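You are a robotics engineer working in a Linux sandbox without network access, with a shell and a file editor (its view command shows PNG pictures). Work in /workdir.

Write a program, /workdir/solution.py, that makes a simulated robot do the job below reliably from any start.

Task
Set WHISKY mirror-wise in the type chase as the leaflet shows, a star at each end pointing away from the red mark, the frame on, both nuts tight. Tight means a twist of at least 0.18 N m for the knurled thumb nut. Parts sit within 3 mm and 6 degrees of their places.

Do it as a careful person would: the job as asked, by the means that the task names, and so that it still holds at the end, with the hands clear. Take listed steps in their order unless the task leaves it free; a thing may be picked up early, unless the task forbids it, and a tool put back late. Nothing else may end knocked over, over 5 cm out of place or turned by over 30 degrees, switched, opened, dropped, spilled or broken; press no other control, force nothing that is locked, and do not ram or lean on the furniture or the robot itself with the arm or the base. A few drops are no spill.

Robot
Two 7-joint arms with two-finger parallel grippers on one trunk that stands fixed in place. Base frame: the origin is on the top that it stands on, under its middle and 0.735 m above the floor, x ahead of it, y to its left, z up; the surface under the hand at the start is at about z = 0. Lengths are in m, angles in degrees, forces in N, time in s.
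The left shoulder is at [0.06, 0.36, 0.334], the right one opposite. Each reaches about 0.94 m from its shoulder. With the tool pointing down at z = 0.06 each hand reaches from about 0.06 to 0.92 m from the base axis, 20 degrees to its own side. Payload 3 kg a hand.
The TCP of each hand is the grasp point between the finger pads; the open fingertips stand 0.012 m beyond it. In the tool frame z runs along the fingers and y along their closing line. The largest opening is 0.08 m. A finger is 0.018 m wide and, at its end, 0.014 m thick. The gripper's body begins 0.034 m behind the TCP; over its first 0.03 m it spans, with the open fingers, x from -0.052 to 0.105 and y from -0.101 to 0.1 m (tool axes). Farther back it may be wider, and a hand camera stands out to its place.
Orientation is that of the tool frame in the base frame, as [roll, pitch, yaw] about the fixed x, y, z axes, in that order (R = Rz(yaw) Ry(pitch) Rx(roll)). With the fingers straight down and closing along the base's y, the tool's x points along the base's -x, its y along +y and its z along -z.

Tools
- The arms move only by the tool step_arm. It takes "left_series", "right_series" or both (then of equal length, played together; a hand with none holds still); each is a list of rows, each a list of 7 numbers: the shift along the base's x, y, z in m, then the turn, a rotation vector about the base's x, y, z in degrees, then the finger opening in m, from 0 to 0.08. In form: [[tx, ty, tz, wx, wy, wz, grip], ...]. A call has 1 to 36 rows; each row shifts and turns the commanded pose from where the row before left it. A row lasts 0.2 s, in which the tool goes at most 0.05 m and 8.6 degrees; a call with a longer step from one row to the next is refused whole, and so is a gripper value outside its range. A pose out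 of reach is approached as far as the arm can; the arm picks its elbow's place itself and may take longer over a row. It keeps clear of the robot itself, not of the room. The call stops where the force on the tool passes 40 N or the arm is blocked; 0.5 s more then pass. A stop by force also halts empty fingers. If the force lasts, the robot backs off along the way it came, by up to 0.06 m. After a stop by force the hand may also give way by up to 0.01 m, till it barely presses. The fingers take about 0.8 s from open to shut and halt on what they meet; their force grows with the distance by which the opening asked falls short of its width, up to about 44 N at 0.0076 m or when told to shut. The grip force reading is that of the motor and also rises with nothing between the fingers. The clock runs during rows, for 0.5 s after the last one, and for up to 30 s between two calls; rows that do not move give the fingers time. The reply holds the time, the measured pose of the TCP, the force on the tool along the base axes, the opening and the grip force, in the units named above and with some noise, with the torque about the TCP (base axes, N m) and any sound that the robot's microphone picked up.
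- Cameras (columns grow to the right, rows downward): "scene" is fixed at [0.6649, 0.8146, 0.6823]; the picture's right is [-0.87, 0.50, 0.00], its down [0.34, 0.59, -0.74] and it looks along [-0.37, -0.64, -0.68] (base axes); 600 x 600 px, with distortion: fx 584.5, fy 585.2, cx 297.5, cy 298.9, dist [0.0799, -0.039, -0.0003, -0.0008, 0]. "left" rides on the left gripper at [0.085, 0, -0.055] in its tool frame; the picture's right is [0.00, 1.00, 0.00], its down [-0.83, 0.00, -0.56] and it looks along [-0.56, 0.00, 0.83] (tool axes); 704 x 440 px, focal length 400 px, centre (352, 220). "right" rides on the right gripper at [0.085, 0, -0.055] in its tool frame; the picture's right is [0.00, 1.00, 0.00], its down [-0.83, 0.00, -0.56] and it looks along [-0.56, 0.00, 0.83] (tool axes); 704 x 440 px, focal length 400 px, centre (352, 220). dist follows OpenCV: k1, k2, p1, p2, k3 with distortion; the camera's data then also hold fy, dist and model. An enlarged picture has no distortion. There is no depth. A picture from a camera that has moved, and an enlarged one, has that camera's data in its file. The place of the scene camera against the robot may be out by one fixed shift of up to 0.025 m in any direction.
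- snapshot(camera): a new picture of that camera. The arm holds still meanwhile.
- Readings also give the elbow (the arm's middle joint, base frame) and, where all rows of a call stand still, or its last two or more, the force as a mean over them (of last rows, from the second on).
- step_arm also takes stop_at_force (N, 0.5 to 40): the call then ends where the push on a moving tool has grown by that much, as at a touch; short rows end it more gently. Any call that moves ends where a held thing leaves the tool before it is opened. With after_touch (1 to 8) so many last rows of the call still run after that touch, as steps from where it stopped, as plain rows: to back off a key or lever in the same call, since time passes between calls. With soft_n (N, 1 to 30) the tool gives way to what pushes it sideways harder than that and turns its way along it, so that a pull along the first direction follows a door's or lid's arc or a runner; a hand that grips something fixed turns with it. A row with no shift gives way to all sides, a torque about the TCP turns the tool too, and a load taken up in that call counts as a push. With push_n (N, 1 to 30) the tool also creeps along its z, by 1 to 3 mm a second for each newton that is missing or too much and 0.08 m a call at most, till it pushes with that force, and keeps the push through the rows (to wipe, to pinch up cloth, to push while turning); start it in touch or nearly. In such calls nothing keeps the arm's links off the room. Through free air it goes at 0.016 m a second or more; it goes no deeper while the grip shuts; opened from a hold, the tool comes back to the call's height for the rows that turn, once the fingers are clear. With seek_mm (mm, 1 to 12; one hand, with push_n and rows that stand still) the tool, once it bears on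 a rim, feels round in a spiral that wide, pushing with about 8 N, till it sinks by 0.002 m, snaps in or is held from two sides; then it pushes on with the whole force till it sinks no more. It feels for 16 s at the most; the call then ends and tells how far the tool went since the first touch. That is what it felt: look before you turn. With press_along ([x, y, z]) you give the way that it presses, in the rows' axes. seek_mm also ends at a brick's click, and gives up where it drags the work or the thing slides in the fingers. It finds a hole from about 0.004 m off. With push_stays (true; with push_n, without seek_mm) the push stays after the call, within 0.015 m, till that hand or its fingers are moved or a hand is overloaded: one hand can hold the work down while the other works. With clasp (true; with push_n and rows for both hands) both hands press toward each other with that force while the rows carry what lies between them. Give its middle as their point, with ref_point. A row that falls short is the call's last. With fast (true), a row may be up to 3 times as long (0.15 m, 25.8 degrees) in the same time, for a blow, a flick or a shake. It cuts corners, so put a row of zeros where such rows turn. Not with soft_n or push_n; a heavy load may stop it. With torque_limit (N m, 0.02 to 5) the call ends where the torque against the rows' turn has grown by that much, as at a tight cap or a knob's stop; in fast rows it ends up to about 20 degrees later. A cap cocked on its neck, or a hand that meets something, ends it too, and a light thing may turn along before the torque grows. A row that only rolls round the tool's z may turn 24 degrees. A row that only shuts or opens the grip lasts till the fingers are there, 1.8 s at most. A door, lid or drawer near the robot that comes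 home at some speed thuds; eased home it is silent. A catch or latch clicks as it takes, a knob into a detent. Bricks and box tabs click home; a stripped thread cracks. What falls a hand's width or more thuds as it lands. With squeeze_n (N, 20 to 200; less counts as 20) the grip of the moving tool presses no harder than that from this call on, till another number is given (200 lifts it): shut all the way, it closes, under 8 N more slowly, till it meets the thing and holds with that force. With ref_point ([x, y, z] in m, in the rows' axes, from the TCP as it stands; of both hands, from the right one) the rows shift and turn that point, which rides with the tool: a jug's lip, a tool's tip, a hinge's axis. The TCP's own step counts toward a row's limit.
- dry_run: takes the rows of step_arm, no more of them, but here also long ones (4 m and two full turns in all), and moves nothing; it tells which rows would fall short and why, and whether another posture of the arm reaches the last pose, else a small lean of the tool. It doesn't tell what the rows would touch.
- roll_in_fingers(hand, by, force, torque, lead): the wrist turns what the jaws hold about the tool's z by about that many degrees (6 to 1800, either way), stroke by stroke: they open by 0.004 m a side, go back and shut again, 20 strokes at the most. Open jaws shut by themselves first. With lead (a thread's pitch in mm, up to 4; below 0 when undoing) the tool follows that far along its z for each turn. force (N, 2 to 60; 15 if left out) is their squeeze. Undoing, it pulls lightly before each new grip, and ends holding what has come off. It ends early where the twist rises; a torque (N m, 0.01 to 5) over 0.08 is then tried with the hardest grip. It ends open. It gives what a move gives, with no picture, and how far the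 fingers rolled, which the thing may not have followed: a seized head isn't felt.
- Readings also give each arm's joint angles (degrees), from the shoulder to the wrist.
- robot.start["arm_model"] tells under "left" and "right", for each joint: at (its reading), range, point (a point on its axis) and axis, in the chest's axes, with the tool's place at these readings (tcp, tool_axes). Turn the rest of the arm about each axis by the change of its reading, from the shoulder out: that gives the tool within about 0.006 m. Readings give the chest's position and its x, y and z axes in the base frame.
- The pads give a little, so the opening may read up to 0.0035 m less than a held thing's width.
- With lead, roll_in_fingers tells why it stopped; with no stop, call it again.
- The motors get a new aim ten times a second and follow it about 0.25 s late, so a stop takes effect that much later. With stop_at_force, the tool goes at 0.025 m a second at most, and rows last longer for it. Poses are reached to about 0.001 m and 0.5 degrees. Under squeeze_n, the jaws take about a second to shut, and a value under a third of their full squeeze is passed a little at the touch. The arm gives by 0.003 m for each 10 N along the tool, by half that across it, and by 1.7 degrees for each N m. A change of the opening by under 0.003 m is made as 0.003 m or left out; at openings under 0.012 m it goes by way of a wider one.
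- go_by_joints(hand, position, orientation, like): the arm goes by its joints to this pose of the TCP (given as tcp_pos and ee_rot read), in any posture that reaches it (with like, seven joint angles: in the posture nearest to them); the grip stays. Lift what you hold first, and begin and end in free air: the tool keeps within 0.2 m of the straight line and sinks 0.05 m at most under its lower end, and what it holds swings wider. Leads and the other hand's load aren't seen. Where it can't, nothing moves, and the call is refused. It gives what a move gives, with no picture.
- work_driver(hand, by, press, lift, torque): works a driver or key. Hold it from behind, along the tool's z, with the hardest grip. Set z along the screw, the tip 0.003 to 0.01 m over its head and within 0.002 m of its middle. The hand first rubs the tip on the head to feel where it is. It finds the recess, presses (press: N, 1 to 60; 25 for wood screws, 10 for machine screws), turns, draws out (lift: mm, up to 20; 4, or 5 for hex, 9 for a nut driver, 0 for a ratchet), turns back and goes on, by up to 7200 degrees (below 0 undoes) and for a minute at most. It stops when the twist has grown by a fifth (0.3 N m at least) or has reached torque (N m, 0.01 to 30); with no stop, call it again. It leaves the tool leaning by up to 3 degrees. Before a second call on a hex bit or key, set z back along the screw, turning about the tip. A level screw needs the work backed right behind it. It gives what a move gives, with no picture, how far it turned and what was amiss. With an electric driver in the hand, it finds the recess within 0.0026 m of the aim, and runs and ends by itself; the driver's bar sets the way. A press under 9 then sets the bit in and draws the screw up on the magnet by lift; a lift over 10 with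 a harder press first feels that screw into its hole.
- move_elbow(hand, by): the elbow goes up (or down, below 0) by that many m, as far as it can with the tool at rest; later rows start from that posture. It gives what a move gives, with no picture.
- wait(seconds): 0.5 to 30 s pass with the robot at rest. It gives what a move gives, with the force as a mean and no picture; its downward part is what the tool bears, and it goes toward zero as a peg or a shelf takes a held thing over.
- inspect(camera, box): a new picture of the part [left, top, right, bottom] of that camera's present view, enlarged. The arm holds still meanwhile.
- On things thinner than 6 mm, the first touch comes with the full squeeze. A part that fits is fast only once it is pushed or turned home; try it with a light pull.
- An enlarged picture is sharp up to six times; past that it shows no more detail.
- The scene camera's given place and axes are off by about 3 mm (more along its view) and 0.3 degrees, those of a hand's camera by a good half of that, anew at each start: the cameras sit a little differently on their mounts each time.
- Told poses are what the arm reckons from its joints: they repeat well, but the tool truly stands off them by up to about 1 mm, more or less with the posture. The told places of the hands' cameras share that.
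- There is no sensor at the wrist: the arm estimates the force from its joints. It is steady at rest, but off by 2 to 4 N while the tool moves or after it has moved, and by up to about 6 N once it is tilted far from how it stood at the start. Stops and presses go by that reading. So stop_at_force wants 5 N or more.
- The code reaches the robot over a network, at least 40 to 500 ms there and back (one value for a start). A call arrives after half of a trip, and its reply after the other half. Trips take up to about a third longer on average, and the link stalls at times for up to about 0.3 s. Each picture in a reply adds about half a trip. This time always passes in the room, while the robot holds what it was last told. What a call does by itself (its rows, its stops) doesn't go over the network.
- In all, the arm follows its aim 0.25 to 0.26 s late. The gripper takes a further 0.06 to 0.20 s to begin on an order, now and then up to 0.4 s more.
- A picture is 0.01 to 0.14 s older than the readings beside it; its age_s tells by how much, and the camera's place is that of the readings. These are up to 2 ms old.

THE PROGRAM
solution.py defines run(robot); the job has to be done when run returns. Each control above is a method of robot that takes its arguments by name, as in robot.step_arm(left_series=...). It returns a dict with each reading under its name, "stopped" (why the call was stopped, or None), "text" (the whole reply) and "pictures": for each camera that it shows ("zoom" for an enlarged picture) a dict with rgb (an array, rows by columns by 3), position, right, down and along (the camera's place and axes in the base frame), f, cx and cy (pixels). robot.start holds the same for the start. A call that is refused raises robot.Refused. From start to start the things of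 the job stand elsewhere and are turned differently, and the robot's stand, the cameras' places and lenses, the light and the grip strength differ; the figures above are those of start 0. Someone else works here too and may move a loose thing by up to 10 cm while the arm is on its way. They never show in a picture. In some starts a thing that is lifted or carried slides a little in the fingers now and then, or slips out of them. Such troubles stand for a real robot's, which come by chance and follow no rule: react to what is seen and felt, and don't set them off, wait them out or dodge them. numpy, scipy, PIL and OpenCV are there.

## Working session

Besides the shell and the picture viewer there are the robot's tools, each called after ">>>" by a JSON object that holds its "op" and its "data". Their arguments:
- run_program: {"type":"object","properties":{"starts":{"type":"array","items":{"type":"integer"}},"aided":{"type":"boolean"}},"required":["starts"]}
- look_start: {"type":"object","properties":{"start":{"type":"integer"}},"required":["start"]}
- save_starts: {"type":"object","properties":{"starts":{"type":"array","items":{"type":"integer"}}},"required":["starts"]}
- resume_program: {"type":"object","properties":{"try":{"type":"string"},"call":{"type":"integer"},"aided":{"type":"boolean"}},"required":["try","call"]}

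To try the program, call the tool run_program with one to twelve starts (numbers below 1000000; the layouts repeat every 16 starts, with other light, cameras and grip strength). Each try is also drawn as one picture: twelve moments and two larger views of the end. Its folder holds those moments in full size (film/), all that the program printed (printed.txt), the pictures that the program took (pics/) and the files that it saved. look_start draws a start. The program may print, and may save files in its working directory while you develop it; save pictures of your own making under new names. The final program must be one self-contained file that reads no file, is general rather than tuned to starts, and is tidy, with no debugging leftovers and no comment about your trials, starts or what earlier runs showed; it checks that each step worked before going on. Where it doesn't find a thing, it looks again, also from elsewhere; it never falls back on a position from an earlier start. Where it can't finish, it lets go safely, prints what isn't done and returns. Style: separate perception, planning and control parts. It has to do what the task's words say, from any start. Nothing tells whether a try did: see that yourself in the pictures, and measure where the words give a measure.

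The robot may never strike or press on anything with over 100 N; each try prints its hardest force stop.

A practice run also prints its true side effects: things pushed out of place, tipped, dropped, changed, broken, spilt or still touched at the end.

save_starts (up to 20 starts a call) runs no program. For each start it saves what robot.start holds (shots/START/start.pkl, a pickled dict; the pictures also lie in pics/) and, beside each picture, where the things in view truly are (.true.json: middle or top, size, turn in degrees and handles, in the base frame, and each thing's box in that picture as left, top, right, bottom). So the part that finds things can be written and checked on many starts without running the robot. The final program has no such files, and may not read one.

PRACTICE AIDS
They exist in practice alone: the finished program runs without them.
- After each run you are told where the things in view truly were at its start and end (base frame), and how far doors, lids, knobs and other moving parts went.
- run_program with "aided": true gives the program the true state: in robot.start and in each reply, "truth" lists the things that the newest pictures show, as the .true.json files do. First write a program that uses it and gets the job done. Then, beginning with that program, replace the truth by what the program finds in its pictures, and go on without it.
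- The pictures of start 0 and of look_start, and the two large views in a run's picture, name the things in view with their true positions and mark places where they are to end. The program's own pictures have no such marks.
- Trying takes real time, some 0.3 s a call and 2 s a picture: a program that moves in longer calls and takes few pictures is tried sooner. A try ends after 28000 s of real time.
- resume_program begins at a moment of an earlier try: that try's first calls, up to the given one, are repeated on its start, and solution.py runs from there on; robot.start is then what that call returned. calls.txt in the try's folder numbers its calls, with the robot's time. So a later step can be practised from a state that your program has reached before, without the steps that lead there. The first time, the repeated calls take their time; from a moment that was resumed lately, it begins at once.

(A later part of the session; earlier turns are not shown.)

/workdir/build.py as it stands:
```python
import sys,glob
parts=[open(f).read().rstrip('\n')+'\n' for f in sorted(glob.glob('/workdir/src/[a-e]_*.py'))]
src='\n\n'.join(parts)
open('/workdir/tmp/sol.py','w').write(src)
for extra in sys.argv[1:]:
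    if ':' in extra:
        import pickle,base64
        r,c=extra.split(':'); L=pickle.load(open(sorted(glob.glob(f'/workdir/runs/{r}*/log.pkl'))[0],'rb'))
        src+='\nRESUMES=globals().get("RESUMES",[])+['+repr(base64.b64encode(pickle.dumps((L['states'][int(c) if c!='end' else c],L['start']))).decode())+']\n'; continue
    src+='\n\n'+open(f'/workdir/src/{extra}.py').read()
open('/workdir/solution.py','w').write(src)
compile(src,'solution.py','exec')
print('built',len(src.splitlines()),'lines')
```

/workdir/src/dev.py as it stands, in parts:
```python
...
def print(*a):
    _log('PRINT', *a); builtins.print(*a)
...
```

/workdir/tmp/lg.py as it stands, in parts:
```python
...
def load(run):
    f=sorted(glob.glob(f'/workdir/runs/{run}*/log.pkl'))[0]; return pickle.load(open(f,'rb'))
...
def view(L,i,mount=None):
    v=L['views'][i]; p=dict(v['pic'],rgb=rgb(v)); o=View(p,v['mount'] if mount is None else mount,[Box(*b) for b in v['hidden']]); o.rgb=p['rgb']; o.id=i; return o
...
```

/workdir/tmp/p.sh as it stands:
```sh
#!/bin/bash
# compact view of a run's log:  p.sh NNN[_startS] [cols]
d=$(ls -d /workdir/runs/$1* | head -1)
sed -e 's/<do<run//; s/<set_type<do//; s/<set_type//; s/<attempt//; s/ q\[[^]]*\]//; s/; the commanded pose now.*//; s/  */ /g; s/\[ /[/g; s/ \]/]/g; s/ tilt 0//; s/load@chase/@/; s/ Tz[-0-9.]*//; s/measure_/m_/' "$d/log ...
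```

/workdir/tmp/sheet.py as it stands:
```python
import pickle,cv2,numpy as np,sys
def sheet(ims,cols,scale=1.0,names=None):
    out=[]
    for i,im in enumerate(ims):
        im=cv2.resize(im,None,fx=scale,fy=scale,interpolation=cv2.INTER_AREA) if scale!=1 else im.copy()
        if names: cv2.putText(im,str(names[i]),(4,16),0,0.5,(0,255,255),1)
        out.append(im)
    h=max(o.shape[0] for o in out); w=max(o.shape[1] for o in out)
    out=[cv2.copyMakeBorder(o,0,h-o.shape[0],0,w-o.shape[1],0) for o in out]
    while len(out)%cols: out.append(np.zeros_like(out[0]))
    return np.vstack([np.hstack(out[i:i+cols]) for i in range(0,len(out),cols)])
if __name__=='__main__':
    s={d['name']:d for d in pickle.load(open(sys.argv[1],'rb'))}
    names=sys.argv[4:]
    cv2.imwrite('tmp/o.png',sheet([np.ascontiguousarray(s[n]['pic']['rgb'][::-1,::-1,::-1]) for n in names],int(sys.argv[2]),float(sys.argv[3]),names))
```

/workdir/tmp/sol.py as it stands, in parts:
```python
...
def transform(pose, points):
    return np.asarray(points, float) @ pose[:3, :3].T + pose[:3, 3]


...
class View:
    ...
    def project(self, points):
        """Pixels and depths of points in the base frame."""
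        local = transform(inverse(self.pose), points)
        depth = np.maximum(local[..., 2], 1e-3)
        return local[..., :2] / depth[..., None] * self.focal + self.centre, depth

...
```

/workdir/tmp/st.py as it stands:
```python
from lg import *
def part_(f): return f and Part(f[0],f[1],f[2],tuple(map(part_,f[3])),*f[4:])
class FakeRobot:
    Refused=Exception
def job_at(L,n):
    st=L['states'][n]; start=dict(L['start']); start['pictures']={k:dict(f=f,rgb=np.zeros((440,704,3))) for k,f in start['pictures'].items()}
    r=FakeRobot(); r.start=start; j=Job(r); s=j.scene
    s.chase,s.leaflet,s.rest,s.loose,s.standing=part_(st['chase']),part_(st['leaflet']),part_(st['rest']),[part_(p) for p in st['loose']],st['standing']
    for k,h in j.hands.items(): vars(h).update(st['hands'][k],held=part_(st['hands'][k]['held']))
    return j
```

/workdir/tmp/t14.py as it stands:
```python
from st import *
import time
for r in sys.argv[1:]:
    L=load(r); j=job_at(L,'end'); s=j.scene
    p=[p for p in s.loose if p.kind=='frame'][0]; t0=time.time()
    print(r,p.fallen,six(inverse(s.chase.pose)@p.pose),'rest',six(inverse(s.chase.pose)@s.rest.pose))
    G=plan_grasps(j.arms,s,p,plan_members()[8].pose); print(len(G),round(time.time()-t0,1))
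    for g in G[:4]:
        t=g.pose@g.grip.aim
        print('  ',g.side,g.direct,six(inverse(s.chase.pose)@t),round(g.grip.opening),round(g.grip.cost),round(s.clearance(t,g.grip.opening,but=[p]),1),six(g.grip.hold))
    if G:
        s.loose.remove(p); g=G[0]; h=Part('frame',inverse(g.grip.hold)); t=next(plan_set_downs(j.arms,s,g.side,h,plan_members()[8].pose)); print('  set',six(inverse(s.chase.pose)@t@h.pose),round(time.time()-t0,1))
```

>>> {"op": "resume_program", "data": {"try": "038_start14", "call": 502, "aided": true}}

```text
start 14: the program ran to its end; ended at 959 s after 71 calls; force stops 0; side effects: none; picture: runs/040_start14/film.png
truly, at the start (base frame, m): steel type chase middle [0.358, 0.187, 0.022], turned -132.0 degrees; brass star type middle [0.189, 0.172, 0.019], turned -109.0 degrees; brass letter y type middle [0.248, 0.2, 0.019], turned -136.0 degrees; brass letter k type middle [0.466, 0.374, 0.019], turned 15.0 degrees; brass letter s type middle [0.186, 0.092, 0.019], turned -28.0 degrees; brass letter i type middle [0.299, 0.278, 0.019], turned 7.0 degrees; brass letter h type middle [0.096, 0.135, 0.019], turned 62.0 degrees; brass star type middle [0.403, 0.409, 0.019], turned 41.0 degrees; orange clamp frame middle [0.533, 0.19, 0.018], turned -127.0 degrees; knurled thumb nut middle [0.302, -0.051, 0.007], turned -139.0 degrees; knurled thumb nut middle [0.369, -0.034, 0.007], turned 166.0 degrees; strap stamp leaflet middle [0.611, 0.0, 0.133], turned -135.0 degrees; frame rest middle [0.533, 0.19, 0.007], turned -127.0 degrees; small carton of rivets middle [0.437, -0.284, 0.025], turned -131.0 degrees
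truly, at the end (base frame, m): steel type chase middle [0.358, 0.187, 0.022], turned -132.0 degrees; brass star type middle [0.3, 0.139, 0.03], turned -132.0 degrees; brass letter y type middle [0.385, 0.233, 0.03], turned -132.0 degrees; brass letter k type middle [0.371, 0.218, 0.03], turned -132.0 degrees; brass letter s type middle [0.358, 0.204, 0.03], turned 48.0 degrees; brass letter i type middle [0.348, 0.192, 0.03], turned -132.0 degrees; brass letter h type middle [0.335, 0.178, 0.03], turned 48.0 degrees; brass letter w type middle [0.317, 0.158, 0.03], turned -132.0 degrees; brass star type middle [0.4, 0.249, 0.03], turned -132.0 degrees; orange clamp frame middle [0.35, 0.195, 0.027], turned -132.0 degrees; knurled thumb nut middle [0.302, -0.051, 0.007], turned -139.0 degrees; knurled thumb nut middle [0.369, -0.034, 0.007], turned 166.0 degrees
```

>>> {"op": "resume_program", "data": {"try": "038_start15", "call": 481, "aided": true}}

```text
start 15: the program ran to its end; ended at 871 s after 86 calls; force stops 1, the hardest at 40 N; side effects: none; picture: runs/041_start15/film.png
truly, at the start (base frame, m): steel type chase middle [0.413, 0.268, 0.022], turned -137.0 degrees; brass star type middle [0.246, 0.394, 0.019], turned -18.0 degrees; brass letter y type middle [0.246, 0.239, 0.019], turned 56.0 degrees; brass letter k type middle [0.428, 0.573, 0.019], turned -162.0 degrees; brass letter s type middle [0.303, 0.301, 0.019], turned -32.0 degrees; brass letter i type middle [0.305, 0.377, 0.019], turned 134.0 degrees; brass letter h type middle [0.234, 0.126, 0.019], turned 7.0 degrees; brass letter w type middle [0.355, 0.355, 0.019], turned 4.0 degrees; brass star type middle [0.344, 0.49, 0.019], turned -21.0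 degrees; orange clamp frame middle [0.507, 0.224, 0.018], turned -138.0 degrees; knurled thumb nut middle [0.407, 0.079, 0.007], turned -120.0 degrees; knurled thumb nut middle [0.305, 0.095, 0.007], turned 177.0 degrees; strap stamp leaflet middle [0.636, 0.063, 0.133], turned -143.0 degrees; frame rest middle [0.507, 0.224, 0.007], turned -138.0 degrees; small carton of burrs middle [0.417, -0.304, 0.033], turned -136.0 degrees
truly, at the end (base frame, m): steel type chase middle [0.413, 0.268, 0.022], turned -137.0 degrees; brass star type middle [0.35, 0.225, 0.03], turned -137.0 degrees; brass letter y type middle [0.443, 0.312, 0.03], turned -137.0 degrees; brass letter k type middle [0.428, 0.298, 0.03], turned -137.0 degrees; brass letter s type middle [0.415, 0.285, 0.03], turned 43.0 degrees; brass letter i type middle [0.403, 0.274, 0.03], turned -137.0 degrees; brass letter h type middle [0.389, 0.261, 0.03], turned -137.0 degrees; brass letter w type middle [0.369, 0.243, 0.03], turned -137.0 degrees; brass star type middle [0.46, 0.327, 0.03], turned -136.0 degrees; orange clamp frame middle [0.405, 0.275, 0.027], turned 43.0 degrees; knurled thumb nut middle [0.407, 0.079, 0.007], turned -120.0 degrees; knurled thumb nut middle [0.305, 0.095, 0.007], turned 177.0 degrees
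```

```bash
cd /workdir; rm -rf src_v5; cp -r src src_v5; ls pics | head -20; ls runs/001*/pics runs/002*/pics 2>/dev/null | head -40; ls tmp/*.png
```

```text
runs/002_start1/pics:
000_left.json
000_left.png
000_right.json
000_right.png
000_scene.json
000_scene.png
tmp/leaf.png
tmp/m0.png
tmp/m1.png
tmp/m2.png
tmp/m3.png
tmp/o.png
tmp/o1.png
tmp/top.png
tmp/top_all.png
```

View /workdir/tmp/leaf.png

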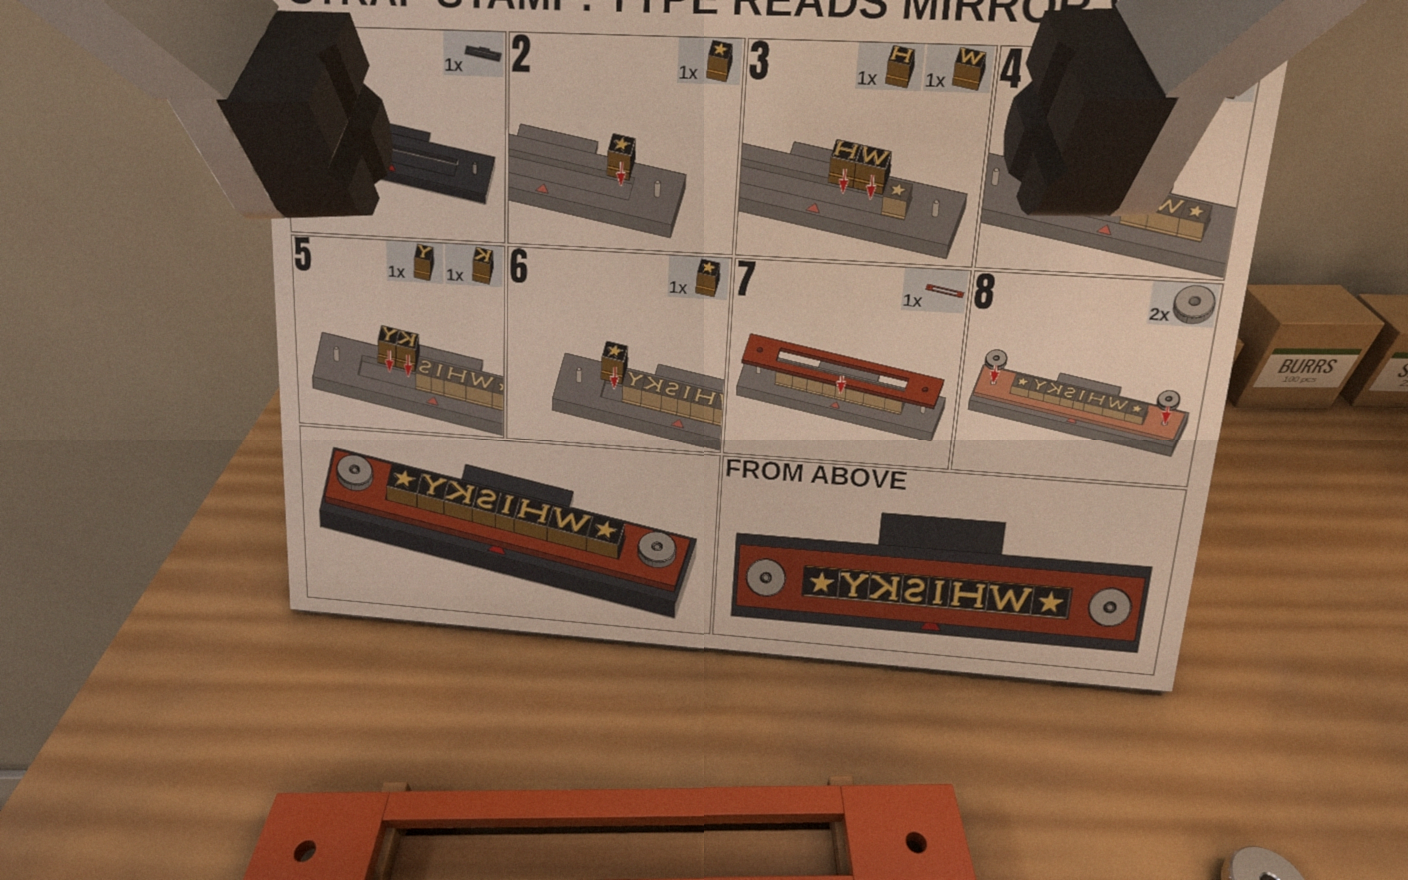

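```bash
cd /workdir; cat > tmp/t18.py <<'EOF'
from lg import *
ims=[];names=[]
for r in ['038_start0','038_start1','038_start14','038_start15']:
    L=load(r)
    for k,f in enumerate(L['fits']):
        if f['kind'] in('S','I','H') and ('measure_upright' in f['who'] or 'measure_fallen' in f['who']):
            v=view(L,f['views'][0]); c=v.project(transform(f['out'],(0,0,19)))[0].astype(int)
            im=np.pad(v.rgb,((80,80),(80,80),(0,0)))[c[1]+10:c[1]+150,c[0]+20:c[0]+140][::-1,::-1,::-1]
            ims.append(cv2.resize(np.ascontiguousarray(im),None,fx=2,fy=2,interpolation=cv2.INTER_CUBIC)); names.append(f['kind'])
print(len(ims)); cv2.imwrite('tmp/o.png',sheet(ims[:18],6,1.0,names[:18]))
EOF
python3 tmp/t18.py
```

```text
19
```

View /workdir/tmp/o.png

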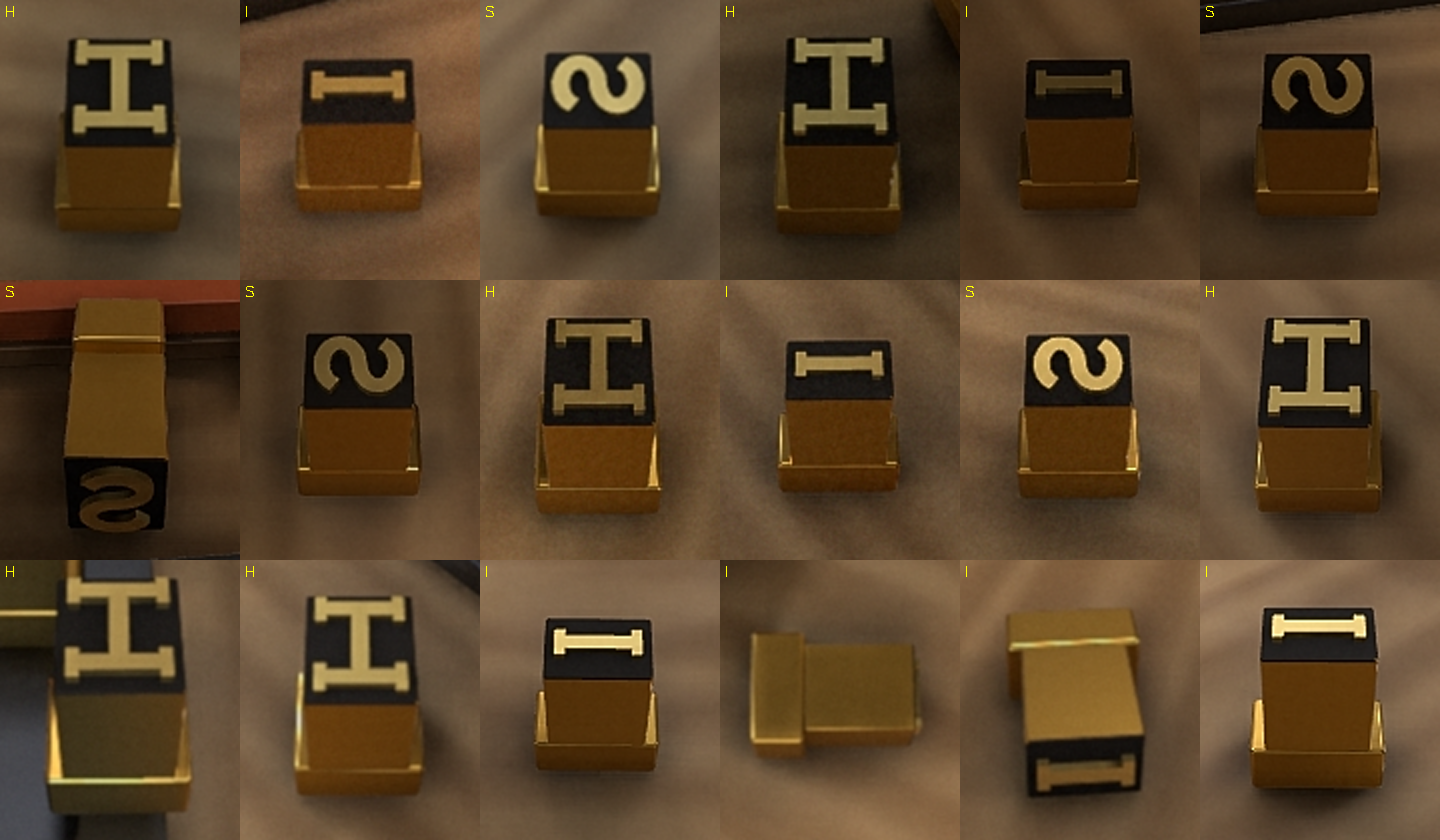

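```bash
cd /workdir; python3 build.py dev
```

```text
built 2271 lines
```

>>> {"op": "run_program", "data": {"starts": [32,33,34,35,36,37,38,39], "aided": true}}

```text
start 32: the program ran to its end; ended at 1154 s after 539 calls; force stops 0; side effects: none; picture: runs/042_start32/film.png
truly, at the start (base frame, m): steel type chase middle [0.4, 0.236, 0.022], turned -135.0 degrees; brass star type middle [0.216, 0.296, 0.019], turned -71.0 degrees; brass letter y type middle [0.117, 0.186, 0.019], turned 133.0 degrees; brass letter k type middle [0.464, 0.443, 0.019], turned 121.0 degrees; brass letter s type middle [0.276, 0.395, 0.019], turned -97.0 degrees; brass letter i type middle [0.388, 0.353, 0.019], turned -64.0 degrees; brass letter h type middle [0.256, 0.22, 0.019], turned 142.0 degrees; brass letter w type middle [0.305, 0.305, 0.019], turned -180.0 degrees; brass star type middle [0.423, 0.412, 0.019], turned -149.0 degrees; orange clamp frame middle [0.493, 0.205, 0.018], turned -135.0 degrees; knurled thumb nut middle [0.314, 0.041, 0.007], turned -155.0 degrees; knurled thumb nut middle [0.209, 0.161, 0.007], turned 80.0 degrees; strap stamp leaflet middle [0.595, 0.035, 0.133], turned -142.0 degrees; frame rest middle [0.493, 0.205, 0.007], turned -135.0 degrees
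truly, at the end (base frame, m): steel type chase middle [0.398, 0.237, 0.022], turned -135.0 degrees; brass star type middle [0.338, 0.191, 0.029], turned -135.0 degrees; brass letter y type middle [0.428, 0.282, 0.029], turned -135.0 degrees; brass letter k type middle [0.413, 0.267, 0.029], turned -135.0 degrees; brass letter s type middle [0.399, 0.254, 0.029], turned -135.0 degrees; brass letter i type middle [0.388, 0.242, 0.029], turned 45.0 degrees; brass letter h type middle [0.375, 0.229, 0.029], turned -135.0 degrees; brass letter w type middle [0.356, 0.21, 0.029], turned -135.0 degrees; brass star type middle [0.444, 0.298, 0.029], turned -134.0 degrees; orange clamp frame middle [0.39, 0.244, 0.026], turned -135.0 degrees; knurled thumb nut middle [0.47, 0.325, 0.037], turned 160.0 degrees; knurled thumb nut middle [0.311, 0.165, 0.037], turned 126.0 degrees
Done: the line is set, the frame is on and both nuts are tight.

start 33: the program ran to its end; ended at 1065 s after 526 calls; force stops 0; side effects: none; picture: runs/042_start33/film.png
truly, at the start (base frame, m): steel type chase middle [0.466, 0.295, 0.022], turned -135.0 degrees; brass star type middle [0.276, 0.34, 0.019], turned -99.0 degrees; brass letter y type middle [0.29, 0.236, 0.019], turned -129.0 degrees; brass letter k type middle [0.66, 0.487, 0.019], turned -132.0 degrees; brass letter s type middle [0.381, 0.332, 0.019], turned 126.0 degrees; brass letter i type middle [0.485, 0.523, 0.019], turned 15.0 degrees; brass letter h type middle [0.285, 0.177, 0.019], turned -56.0 degrees; brass letter w type middle [0.405, 0.398, 0.019], turned -29.0 degrees; brass star type middle [0.5, 0.438, 0.019], turned 162.0 degrees; orange clamp frame middle [0.604, 0.272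, 0.018], turned -136.0 degrees; knurled thumb nut middle [0.352, 0.174, 0.007], turned -46.0 degrees; knurled thumb nut middle [0.356, 0.109, 0.007], turned -162.0 degrees; strap stamp leaflet middle [0.701, 0.123, 0.133], turned -131.0 degrees; frame rest middle [0.604, 0.272, 0.007], turned -136.0 degrees; small carton of rivets middle [0.543, -0.178, 0.025], turned -131.0 degrees; small carton of burrs middle [0.488, -0.234, 0.033], turned -136.0 degrees
truly, at the end (base frame, m): steel type chase middle [0.465, 0.295, 0.022], turned -135.0 degrees; brass star type middle [0.404, 0.249, 0.029], turned -135.0 degrees; brass letter y type middle [0.494, 0.339, 0.029], turned -135.0 degrees; brass letter k type middle [0.48, 0.324, 0.029], turned -135.0 degrees; brass letter s type middle [0.466, 0.311, 0.029], turned -135.0 degrees; brass letter i type middle [0.455, 0.3, 0.029], turned -135.0 degrees; brass letter h type middle [0.442, 0.286, 0.029], turned 45.0 degrees; brass letter w type middle [0.423, 0.267, 0.029], turned -135.0 degrees; brass star type middle [0.51, 0.355, 0.029], turned -135.0 degrees; orange clamp frame middle [0.458, 0.302, 0.026], turned 45.0 degrees; knurled thumb nut middle [0.377, 0.222, 0.037], turned -12.0 degrees; knurled thumb nut middle [0.537, 0.382, 0.037], turned -32.0 degrees
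Setback: the fingers did not get the W.
Done: the line is set, the frame is on and both nuts are tight.

start 34: the program ran to its end; ended at 1213 s after 522 calls; force stops 0; side effects: none; picture: runs/042_start34/film.png
truly, at the start (base frame, m): steel type chase middle [0.395, 0.224, 0.022], turned -135.0 degrees; brass star type middle [0.333, 0.262, 0.019], turned -145.0 degrees; brass letter k type middle [0.405, 0.38, 0.019], turned -121.0 degrees; brass letter s type middle [0.271, 0.205, 0.019], turned -42.0 degrees; brass letter i type middle [0.34, 0.356, 0.019], turned 105.0 degrees; brass letter h type middle [0.187, 0.287, 0.019], turned -78.0 degrees; brass letter w type middle [0.269, 0.288, 0.019], turned -41.0 degrees; brass star type middle [0.521, 0.442, 0.019], turned -47.0 degrees; orange clamp frame middle [0.505, 0.155, 0.018], turned -128.0 degrees; knurled thumb nut middle [0.318, 0.007, 0.007], turned 13.0 degrees; knurled thumb nut middle [0.35, 0.043, 0.007], turned 134.0 degrees; strap stamp leaflet middle [0.634, 0.035, 0.133], turned -132.0 degrees; frame rest middle [0.505, 0.155, 0.007], turned -128.0 degrees
truly, at the end (base frame, m): steel type chase middle [0.395, 0.224, 0.022], turned -134.0 degrees; brass star type middle [0.44, 0.285, 0.029], turned -134.0 degrees; brass letter y type middle [0.424, 0.269, 0.029], turned -134.0 degrees; brass letter k type middle [0.409, 0.254, 0.029], turned -134.0 degrees; brass letter s type middle [0.396, 0.241, 0.029], turned 46.0 degrees; brass letter i type middle [0.385, 0.229, 0.029], turned -134.0 degrees; brass letter h type middle [0.372, 0.216, 0.029], turned -134.0 degrees; brass letter w type middle [0.353, 0.197, 0.029], turned -134.0 degrees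; brass star type middle [0.335, 0.178, 0.029], turned -134.0 degrees; orange clamp frame middle [0.387, 0.231, 0.026], turned 45.0 degrees; knurled thumb nut middle [0.466, 0.313, 0.037], turned -36.0 degrees; knurled thumb nut middle [0.308, 0.151, 0.037], turned -142.0 degrees
Done: the line is set, the frame is on and both nuts are tight.

start 35: the program ran to its end; ended at 1171 s after 562 calls; force stops 1, the hardest at 40 N; side effects: none; picture: runs/042_start35/film.png
truly, at the start (base frame, m): steel type chase middle [0.423, 0.307, 0.022], turned -130.0 degrees; brass star type middle [0.321, 0.325, 0.019], turned 4.0 degrees; brass letter k type middle [0.585, 0.524, 0.019], turned 146.0 degrees; brass letter s type middle [0.395, 0.402, 0.019], turned 66.0 degrees; brass letter i type middle [0.457, 0.476, 0.019], turned -123.0 degrees; brass letter h type middle [0.328, 0.078, 0.019], turned -61.0 degrees; brass letter w type middle [0.398, 0.483, 0.019], turned 51.0 degrees; brass star type middle [0.526, 0.556, 0.019], turned 90.0 degrees; orange clamp frame middle [0.602, 0.298, 0.018], turned -118.0 degrees; knurled thumb nut middle [0.477, 0.168, 0.007], turned 47.0 degrees; knurled thumb nut middle [0.385, 0.044, 0.007], turned -171.0 degrees; strap stamp leaflet middle [0.705, 0.103, 0.133], turned -137.0 degrees; small carton of rivets middle [0.543, -0.178, 0.025], turned -131.0 degrees; frame rest middle [0.602, 0.298, 0.007], turned -118.0 degrees; small carton of burrs middle [0.488, -0.234, 0.033], turned -136.0 degrees
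truly, at the end (base frame, m): steel type chase middle [0.423, 0.307, 0.022], turned -130.0 degrees; brass star type middle [0.366, 0.256, 0.029], turned -130.0 degrees; brass letter y type middle [0.448, 0.354, 0.029], turned -130.0 degrees; brass letter k type middle [0.435, 0.338, 0.029], turned -130.0 degrees; brass letter s type middle [0.422, 0.324, 0.029], turned 50.0 degrees; brass letter i type middle [0.412, 0.312, 0.029], turned -130.0 degrees; brass letter h type middle [0.4, 0.297, 0.029], turned -130.0 degrees; brass letter w type middle [0.383, 0.276, 0.029], turned -130.0 degrees; brass star type middle [0.461, 0.371, 0.029], turned -130.0 degrees; orange clamp frame middle [0.414, 0.313, 0.026], turned 50.0 degrees; knurled thumb nut middle [0.341, 0.228, 0.037], turned 111.0 degrees; knurled thumb nut middle [0.487, 0.401, 0.037], turned -6.0 degrees
Setback: the fingers did not get the nut.
Done: the line is set, the frame is on and both nuts are tight.

start 36: the program ran to its end; ended at 1392 s after 716 calls; force stops 0; side effects: none; picture: runs/042_start36/film.png
truly, at the start (base frame, m): steel type chase middle [0.423, 0.261, 0.022], turned -138.0 degrees; brass star type middle [0.269, 0.26, 0.019], turned 14.0 degrees; brass letter y type middle [0.189, 0.287, 0.019], turned 105.0 degrees; brass letter k type middle [0.445, 0.406, 0.019], turned 171.0 degrees; brass letter s type middle [0.253, 0.407, 0.019], turned 65.0 degrees; brass letter i type middle [0.229, 0.363, 0.019], turned -24.0 degrees; brass letter h type middle [0.118, 0.206, 0.019], turned -152.0 degrees; brass letter w type middle [0.37, 0.435, 0.019], turned 45.0 degrees; brass star type middle [0.327, 0.529, 0.019], turned -173.0 degrees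; orange clamp frame middle [0.497, 0.177, 0.018], turned -139.0 degrees; knurled thumb nut middle [0.226, 0.169, 0.007], turned 22.0 degrees; strap stamp leaflet middle [0.602, 0.008, 0.133], turned -137.0 degrees; frame rest middle [0.497, 0.177, 0.007], turned -139.0 degrees
truly, at the end (base frame, m): steel type chase middle [0.421, 0.26, 0.022], turned -137.0 degrees; brass star type middle [0.359, 0.216, 0.029], turned -137.0 degrees; brass letter y type middle [0.452, 0.303, 0.029], turned -137.0 degrees; brass letter k type middle [0.437, 0.289, 0.029], turned -137.0 degrees; brass letter s type middle [0.423, 0.276, 0.029], turned 43.0 degrees; brass letter i type middle [0.411, 0.265, 0.029], turned 43.0 degrees; brass letter h type middle [0.397, 0.252, 0.029], turned -137.0 degrees; brass letter w type middle [0.378, 0.234, 0.029], turned -137.0 degrees; brass star type middle [0.468, 0.318, 0.029], turned -137.0 degrees; orange clamp frame middle [0.414, 0.267, 0.026], turned 43.0 degrees; knurled thumb nut middle [0.496, 0.345, 0.037], turned 142.0 degrees; knurled thumb nut middle [0.331, 0.191, 0.037], turned 58.0 degrees
Setback: the nut does not go over the stud.
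Setback: the nut slipped out of the fingers.
Done: the line is set, the frame is on and both nuts are tight.

start 37: the program ran to its end; ended at 1491 s after 719 calls; force stops 0; side effects: none; picture: runs/042_start37/film.png
truly, at the start (base frame, m): steel type chase middle [0.394, 0.23, 0.022], turned -129.0 degrees; brass star type middle [0.21, 0.196, 0.019], turned -165.0 degrees; brass letter y type middle [0.231, 0.1, 0.019], turned 129.0 degrees; brass letter s type middle [0.312, 0.3, 0.019], turned -69.0 degrees; brass letter i type middle [0.475, 0.397, 0.019], turned -139.0 degrees; brass letter h type middle [0.108, 0.216, 0.019], turned 81.0 degrees; brass letter w type middle [0.356, 0.329, 0.019], turned 87.0 degrees; brass star type middle [0.273, 0.405, 0.019], turned 30.0 degrees; orange clamp frame middle [0.559, 0.231, 0.018], turned -130.0 degrees; knurled thumb nut middle [0.375, 0.081, 0.007], turned 133.0 degrees; knurled thumb nut middle [0.356, 0.026, 0.007], turned -39.0 degrees; strap stamp leaflet middle [0.631, 0.032, 0.133], turned -130.0 degrees; frame rest middle [0.559, 0.231, 0.007], turned -130.0 degrees
truly, at the end (base frame, m): steel type chase middle [0.391, 0.232, 0.022], turned -129.0 degrees; brass star type middle [0.336, 0.179, 0.029], turned -129.0 degrees; brass letter y type middle [0.416, 0.279, 0.029], turned -128.0 degrees; brass letter k type middle [0.402, 0.263, 0.029], turned -128.0 degrees; brass letter s type middle [0.391, 0.248, 0.029], turned 51.0 degrees; brass letter i type middle [0.381, 0.236, 0.029], turned 51.0 degrees; brass letter h type middle [0.369, 0.221, 0.029], turned -129.0 degrees; brass letter w type middle [0.352, 0.2, 0.029], turned -129.0 degrees;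 brass star type middle [0.43, 0.297, 0.029], turned -129.0 degrees; orange clamp frame middle [0.383, 0.237, 0.026], turned 51.0 degrees; knurled thumb nut middle [0.312, 0.15, 0.037], turned -38.0 degrees; knurled thumb nut middle [0.453, 0.327, 0.037], turned -70.0 degrees
Setback: the W is not where it was.
Setback: the I slipped out of the fingers.
Setback: the I slipped out of the fingers.
Done: the line is set, the frame is on and both nuts are tight.

start 38: the program ran to its end; ended at 615 s after 413 calls; force stops 0; side effects: none; picture: runs/042_start38/film.png
truly, at the start (base frame, m): steel type chase middle [0.457, 0.282, 0.022], turned -138.0 degrees; brass star type middle [0.305, 0.339, 0.019], turned 31.0 degrees; brass letter y type middle [0.3, 0.264, 0.019], turned 141.0 degrees; brass letter k type middle [0.625, 0.471, 0.019], turned 145.0 degrees; brass letter s type middle [0.359, 0.316, 0.019], turned -166.0 degrees; brass letter i type middle [0.367, 0.428, 0.019], turned -67.0 degrees; brass letter h type middle [0.295, 0.183, 0.019], turned 139.0 degrees; brass letter w type middle [0.289, 0.405, 0.019], turned 75.0 degrees; brass star type middle [0.429, 0.517, 0.019], turned 117.0 degrees; orange clamp frame middle [0.592, 0.281, 0.018], turned -135.0 degrees; knurled thumb nut middle [0.451, 0.148, 0.007], turned 136.0 degrees; knurled thumb nut middle [0.332, 0.081, 0.007], turned 119.0 degrees; strap stamp leaflet middle [0.637, 0.097, 0.133], turned -133.0 degrees; frame rest middle [0.592, 0.281, 0.007], turned -135.0 degrees; small carton of rivets middle [0.543, -0.178, 0.025], turned -131.0 degrees; small carton of burrs middle [0.488, -0.234, 0.033], turned -136.0 degrees
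truly, at the end (base frame, m): steel type chase middle [0.457, 0.282, 0.022], turned -138.0 degrees; brass star type middle [0.393, 0.24, 0.03], turned -138.0 degrees; brass letter y type middle [0.488, 0.325, 0.03], turned -138.0 degrees; brass letter k type middle [0.473, 0.311, 0.03], turned -138.0 degrees; brass letter s type middle [0.458, 0.298, 0.03], turned 42.0 degrees; brass letter i type middle [0.447, 0.288, 0.03], turned 42.0 degrees; brass letter h type middle [0.433, 0.275, 0.03], turned -138.0 degrees; brass letter w type middle [0.413, 0.257, 0.03], turned -138.0 degrees; brass star type middle [0.505, 0.34, 0.03], turned -137.0 degrees; orange clamp frame middle [0.592, 0.281, 0.018], turned -135.0 degrees; knurled thumb nut middle [0.451, 0.148, 0.007], turned 136.0 degrees; knurled thumb nut middle [0.332, 0.081, 0.007], turned 119.0 degrees
Setback: the W slipped out of the fingers.
Setback: no frame was found that a hand can take.
Setback: no frame was found that a hand can take.
Setback: no frame was found that a hand can take.
Setback: no frame was found that a hand can take.
Setback: no frame was found that a hand can take.
Setback: no frame was found that a hand can take.
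Setback: no frame was found that a hand can take.
Unfinished: too many setbacks; not done: fitting part 9 (frame), fitting part 10 (nut), tightening part 10, fitting part 11 (nut), tightening part 11.

start 39: the program ran to its end; ended at 1379 s after 707 calls; force stops 0; side effects: none; picture: runs/042_start39/film.png
truly, at the start (base frame, m): steel type chase middle [0.484, 0.301, 0.022], turned -133.0 degrees; brass star type middle [0.307, 0.194, 0.019], turned -88.0 degrees; brass letter y type middle [0.199, 0.315, 0.019], turned 43.0 degrees; brass letter k type middle [0.468, 0.549, 0.019], turned 112.0 degrees; brass letter s type middle [0.342, 0.351, 0.019], turned 10.0 degrees; brass letter i type middle [0.41, 0.4, 0.019], turned 67.0 degrees; brass letter h type middle [0.228, 0.211, 0.019], turned -133.0 degrees; brass letter w type middle [0.371, 0.437, 0.019], turned -61.0 degrees; brass star type middle [0.434, 0.444, 0.019], turned 98.0 degrees; orange clamp frame middle [0.573, 0.246, 0.018], turned -139.0 degrees; knurled thumb nut middle [0.44, 0.046, 0.007], turned 154.0 degrees; knurled thumb nut middle [0.372, 0.118, 0.007], turned -29.0 degrees; strap stamp leaflet middle [0.671, 0.076, 0.133], turned -132.0 degrees; frame rest middle [0.573, 0.246, 0.007], turned -139.0 degrees; small carton of rivets middle [0.543, -0.178, 0.025], turned -131.0 degrees; small carton of burrs middle [0.488, -0.234, 0.033], turned -136.0 degrees
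truly, at the end (base frame, m): steel type chase middle [0.482, 0.302, 0.022], turned -133.0 degrees; brass star type middle [0.423, 0.255, 0.029], turned -133.0 degrees; brass letter y type middle [0.51, 0.347, 0.029], turned -133.0 degrees; brass letter k type middle [0.496, 0.332, 0.029], turned -133.0 degrees; brass letter s type middle [0.483, 0.318, 0.029], turned 47.0 degrees; brass letter i type middle [0.472, 0.307, 0.029], turned 47.0 degrees; brass letter h type middle [0.459, 0.293, 0.029], turned 47.0 degrees; brass letter w type middle [0.44, 0.273, 0.029], turned -133.0 degrees; brass star type middle [0.525, 0.363, 0.029], turned -133.0 degrees; orange clamp frame middle [0.475, 0.309, 0.026], turned 47.0 degrees; knurled thumb nut middle [0.552, 0.392, 0.037], turned -154.0 degrees; knurled thumb nut middle [0.397, 0.227, 0.037], turned 136.0 degrees
Setback: the star slipped out of the fingers.
Setback: the H slipped out of the fingers.
Setback: the I has slid in the fingers.
Setback: the I slipped out of the fingers.
Done: the line is set, the frame is on and both nuts are tight.
```

```bash
cd /workdir; tmp/p.sh 042_start38 200 | grep 'seen leaflet\|seen frame' | head -3; python3 tmp/t14.py 042_start38; echo; tmp/p.sh 042_start35 230 | grep -B8 -A4 '40 N' | cut -c1-230; echo; tmp/p.sh 042_start36 210 | grep -B32 -A14 'does not go over' | grep -v 'm_chase' | cut -c1-200
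```

```text
 seen leaflet 0.95 [570.28 169.2 -0. -0. 0. -133.26] truth -7.3 -1.5 -0.0 yaw -0.3
 seen frame 0.54 [594.61 284.15 14. -0. -0. 44.99] truth -4.1 -0.4 0.0 yaw -0.0
 seen leaflet 0.95 [570.28 169.2 -0. -0. 0. -133.26] truth -7.3 -1.5 -0.0 yaw -0.3
042_start38 False [-100.77  103.75   14.      0.      0.   -176.76] rest [-103.9   101.43   -0.      0.      0.   -176.79]
0 0.1

#526 1066s l feel_to<face_nut<run_nut_down n4 [487.5 400.1 47.5] h49.8 p0.0 F[0.3, -0.7, -0.5] w33.5 
#527 1069s l regrip<run_nut_down<tighten_nut n5 [487.4 400.4 47.3] h89.7 p-0.1 F[2.8, 1.5, -1.8] w26.0 
#528 1071s l twist<run_nut_down<tighten_nut n6 [487.5 400.1 47.2] h9.6 p-0.3 F[3.4, 0.7, -2.5] w26.0 
#529 1074s l regrip<run_nut_down<tighten_nut n7 [487.3 400.1 47.8] h89.9 p-0.3 F[-0.2, -1.4, 1.6] w26.0 
#530 1077s l twist<run_nut_down<tighten_nut n6 [487.2 400.2 47.4] h9.7 p-0.4 F[0.0, 1.3, -0.1] w25.7 
#531 1080s l regrip<run_nut_down<tighten_nut n7 [487.3 399.6 47.] h89.7 p-0.2 F[-0.2, 0.2, -2.0] w26.0 
#532 1082s l twist<run_nut_down<tighten_nut n6 [486.9 400.1 47.1] h9.7 p-0.3 F[-0.6, -1.0, -1.5] w25.7 
#533 1085s l regrip<run_nut_down<tighten_nut n7 [487.3 399.8 47.1] h89.7 p-0.2 F[-1.0, -0.3, 0.3] w26.0 
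#534 1087s l twist<run_nut_down<tighten_nut n6 [486.5 400.1 46.9] h33.6 p-0.3 F[-0.3, 0.4, -3.4] w26.0 stopped in row 5 (left hand): the force on the tool passed its limit at 40 N (the readings are from after the stop); the comman
#535 1089s l open<run_nut_down<tighten_nut n1 [486.5 400.1 46.9] h33.6 p-0.3 F[0.6, 0.5, -3.5] w34.0 
#536 1090s l follow<face_nut<run_nut_down n5 [486.5 400.2 46.9] h49.3 p0.0 F[1.4, 1.0, -0.3] w34.0 
 fit129 chase m_chase<face_nut<run_nut_down move [0.26 -0.14 -0.51 0. -0. 0.11] support [0.77 0.86 0.76 0.52 0.82 0.86] truth 0.5 -0.0 -0.5 yaw -0.1
 fit130 nut m_member<face_nut<run_nut_down move [-0.11 -0.18 -0.35 -0.07 0.06 -0.] support [0.85 0.84 0.88 0.54 0.6 0.] truth 0.0 -0.6 0.9 yaw -3.1

#386 648s r follow<go_by<travel n22 [226.4 168.3 100.3] h165.1 p-0.1 F[-0.9, -0.7, 0.5] w44.6 
 fit89 nut m_upright<take<take_any move [-1.26 0.49 0. -0. 0. -0.] support [0.42 0.36 0.47 0.2 0.18 0.] truth -0.7 -0.2 0.0 yaw -7.0
#388 650s r follow<take<take_any n4 [225.8 168.4 70.1] h165.0 p-0.0 F[-0.7, -0.3, -0.1] w44.6 
#389 654s r feel_to<take<take_any n13 [226.3 168.3 15.9] h165.0 p-0.1 F[0.2, -0.4, 0.9] w44.6 
#390 656s r settle<take<take_any n5 [225.1 168.4 15.7] h165.0 p-0.1 F[0.0, 0.5, 1.1] w44.6 
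#391 657s r shut<take<take_any n2 [225.3 168.5 15.7] h165.1 p0.3 F[0.1, -1.3, 0.6] w25.9 
#392 660s r lift<take<take_any n8 [225.7 168.2 100.2] h165.0 p0.3 F[-0.1, -0.9, -1.5] w25.9 @ [207.87 -51.26 84.4 0.1 -0.3 123.14] 
#394 664s r follow<go_by<travel n20 [330.6 193.6 99.4] h41.9 p-0.1 F[-1.1, -0.3, 0.4] w25.9 @ [112.83 -0.2 83.6 0.1 0.1 0.04] 
 fit90 nut m_load<aim<put_on_nut move [3.49 0.04 3.78 0. 0.15 -0.] support [0.82 0.82 0.87 0.53 0.56 0.] truth 1.9 -0.6 3.4 yaw -7.1 tilt 1
#396 667s r feel_to<put_on_nut<fit n7 [332. 194.4 74.3] h41.9 p-0.1 F[-1.6, -0.1, 0.4] w25.9 @ [113.35 -0.77 62.27 0.1 0.25 -0.07] 
 fit92 nut m_load<aim<put_on_nut move [-0.16 -0.13 -0.58 0. 0.05 0.] support [0.78 0.79 0.84 0.52 0.54 0.] truth 2.0 -1.1 3.7 yaw -7.1 tilt 1
#398 670s r feel_to<put_on_nut<fit n6 [333.2 193.5 59.2] h41.9 p0.4 F[-0.4, -0.2, -0.3] w25.9 @ [113.18 0.61 46.62 -0.3 -0.2 -0.12] 
#399 671s r settle<put_on_nut<fit n5 [333.1 193.5 59.2] h41.9 p0.4 F[-0.5, -0.2, -0.3] w25.9 @ [113.25 0.54 46.62 -0.3 -0.2 -0.12] 
#400 673s r settle<put_on_nut<fit n5 [333.3 194.4 58.9] h41.9 p0.0 F[-0.9, -0.5, -0.2] w25.9 @ [112.41 0.09 46.29 0.1 0.2 -0.12] 
#401 676s r feel_to<put_on_nut<fit n13 [332.9 194. 52.3] h41.9 p0.0 F[1.0, -0.5, 1.2] w25.9 @ [112.98 0.12 39.69 0.1 0.2 -0.12] stopped in row 9 (right hand): the force on the tool changed by as much 
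 fit94 nut m_load<put_on_nut<fit move [0.12 0.1 -0.31 -0. -0.39 0.] support [0.79 0.78 0.86 0.52 0.54 0.] truth 1.6 -1.4 3.4 yaw 5.9
#403 678s r lift<put_on_nut<fit n4 [333. 194.5 73.8] h41.9 p0.0 F[0.2, 1.0, -1.3] w25.7 @ [112.68 -0.09 60.88 0.1 -0.19 -0.12] 
 fit95 nut m_load<aim<put_on_nut move [-0.34 -0.09 -1.03 -0. -0.04 0.] support [0.79 0.78 0.85 0.53 0.54 0.] truth 1.7 -1.2 2.8 yaw 3.9
#405 680s r feel_to<put_on_nut<fit n6 [332.7 193.6 60.4] h41.9 p0.0 F[0.6, 0.1, 0.1] w25.7 @ [112.91 0.04 46.45 0.1 -0.23 -0.01] 
#406 683s r feel_to<put_on_nut<fit n13 [332.6 193.3 53.6] h41.9 p0.1 F[-0.1, -0.5, 0.2] w25.7 @ [113.21 0.2 39.65 0.1 -0.33 -0.01] stopped in row 8 (right hand): the force on the tool changed by as mu
 fit97 nut m_load<put_on_nut<fit move [-0.06 -0.09 -0.04 -0. 0.01 0.] support [0.79 0.83 0.85 0.53 0.54 0.] truth 1.8 -1.6 3.6 yaw 3.9
#408 685s r lift<put_on_nut<fit n4 [332.9 193.3 75.] h41.9 p0.0 F[-1.0, -0.1, -1.0] w25.7 @ [112.91 0.3 61. 0.1 -0.22 -0.01] 
 fit98 nut m_load<aim<put_on_nut move [-0.08 -0.1 -0.43 -0. 0.02 0.] support [0.82 0.82 0.88 0.54 0.6 0.] truth 1.6 -1.3 3.6 yaw 2.9
#410 687s r feel_to<put_on_nut<fit n6 [333. 193.3 61.7] h42.4 p-0.3 F[-0.2, 0.9, -0.4] w25.7 @ [112.47 -0.18 47.26 -0.2 0.1 0.41] 
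#411 689s r settle<put_on_nut<fit n5 [332.6 192.5 60.6] h41.9 p-0.3 F[0.4, 0.0, -0.3] w25.7 @ [113.3 0.12 46.16 -0.2 0.1 -0.09] 
#412 692s r feel_to<put_on_nut<fit n13 [332.7 192.8 54.6] h41.8 p0.1 F[0.0, 0.4, 0.5] w25.7 @ [113.13 0.01 40.18 -0. -0.3 -0.19] stopped in row 11 (right hand): the force on the tool changed by as muc
 fit100 nut m_load<put_on_nut<fit move [-0.03 0.28 -0.66 -0. 0.02 0.] support [0.81 0.82 0.87 0.54 0.57 0.] truth 1.3 -1.4 3.5 yaw 2.8
#414 694s r lift<put_on_nut<fit n4 [333. 192.8 75.5] h41.9 p0.1 F[1.6, -0.8, -1.4] w25.7 @ [112.88 0.52 60.42 0.1 -0.28 -0.09] 
PRINT Setback: the nut does not go over the stud.
#415 695s r lift<set_down<recover n4 [332.3 192.9 99.8] h41.9 p0.1 F[-0.5, -0.1, -1.7] w25.7 @ [113.33 -0.02 84.72 0.1 -0.28 -0.09] 
 fit101 nut m_load<set_down<recover move [-0.44 0.53 -0.48 -0. 0.23 -0.] support [0.85 0.86 0.9 0.56 0.62 0.] truth 2.3 -1.0 3.2 yaw 2.9
#418 699s r follow<go_by<travel n7 [332.3 301.7 99.7] h67.6 p-0.0 F[0.9, -1.1, -0.9] w25.7 @ [39.61 -79.35 84.13 -0. 0.05 25.61] 
#419 703s r feel_to<set_down<recover n17 [332. 301.4 27.9] h67.6 p0.0 F[0.2, 0.1, -0.6] w25.7 @ [40.03 -79.31 12.33 0.1 0.05 25.61] 
#420 706s r feel_to<set_down<recover n9 [331.5 302.9 18.7] h68.1 p-0.1 F[-1.7, -2.9, 6.0] w25.7 @ [39.35 -80.75 3.13 0.1 0.15 26.11] 
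#421 707s r open<set_down<recover n1 [331.5 302.7 18.6] h68.1 p0.0 F[-0.8, -0.4, 0.4] w41.5 
#422 709s r lift<set_down<recover n8 [331.5 302.1 96.] h68.1 p0.0 F[-0.2, -0.2, 0.0] w41.5 
#423 711s r open<recover n1 [331.5 302.1 95.9] h68.1 p0.0 F[-0.4, -0.3, -0.1] w49.7 
#424 712s r lift<recover n2 [331.6 302.2 100.5] h68.1 p0.0 F[0.0, -1.1, -0.6] w49.7 
#426 718s r follow<go_by<travel n22 [358.8 -220.4 479.6] h24.9 p-0.3 F[-1.2, 0.9, -0.7] w49.7 
#429 723s l follow<go_by<travel n18 [440. 209.6 394.8] h-45.0 p0.2 F[-1.3, 0.0, -1.2] w79.7 
#432 726s l follow<go_by<travel n8 [288.3 122.7 357.1] h-45.0 p33.9 F[-2.3, 0.0, -1.6] w79.7 
#438 733s l follow<go_by<travel n8 [408. 241.7 357.] h-45.0 p33.8 F[-2.2, -1.2, -1.5] w79.7 
#444 739s l follow<go_by<travel n8 [528.2 362.1 356.8] h-45.1 p33.9 F[-2.0, -0.8, -0.8] w79.7 
```

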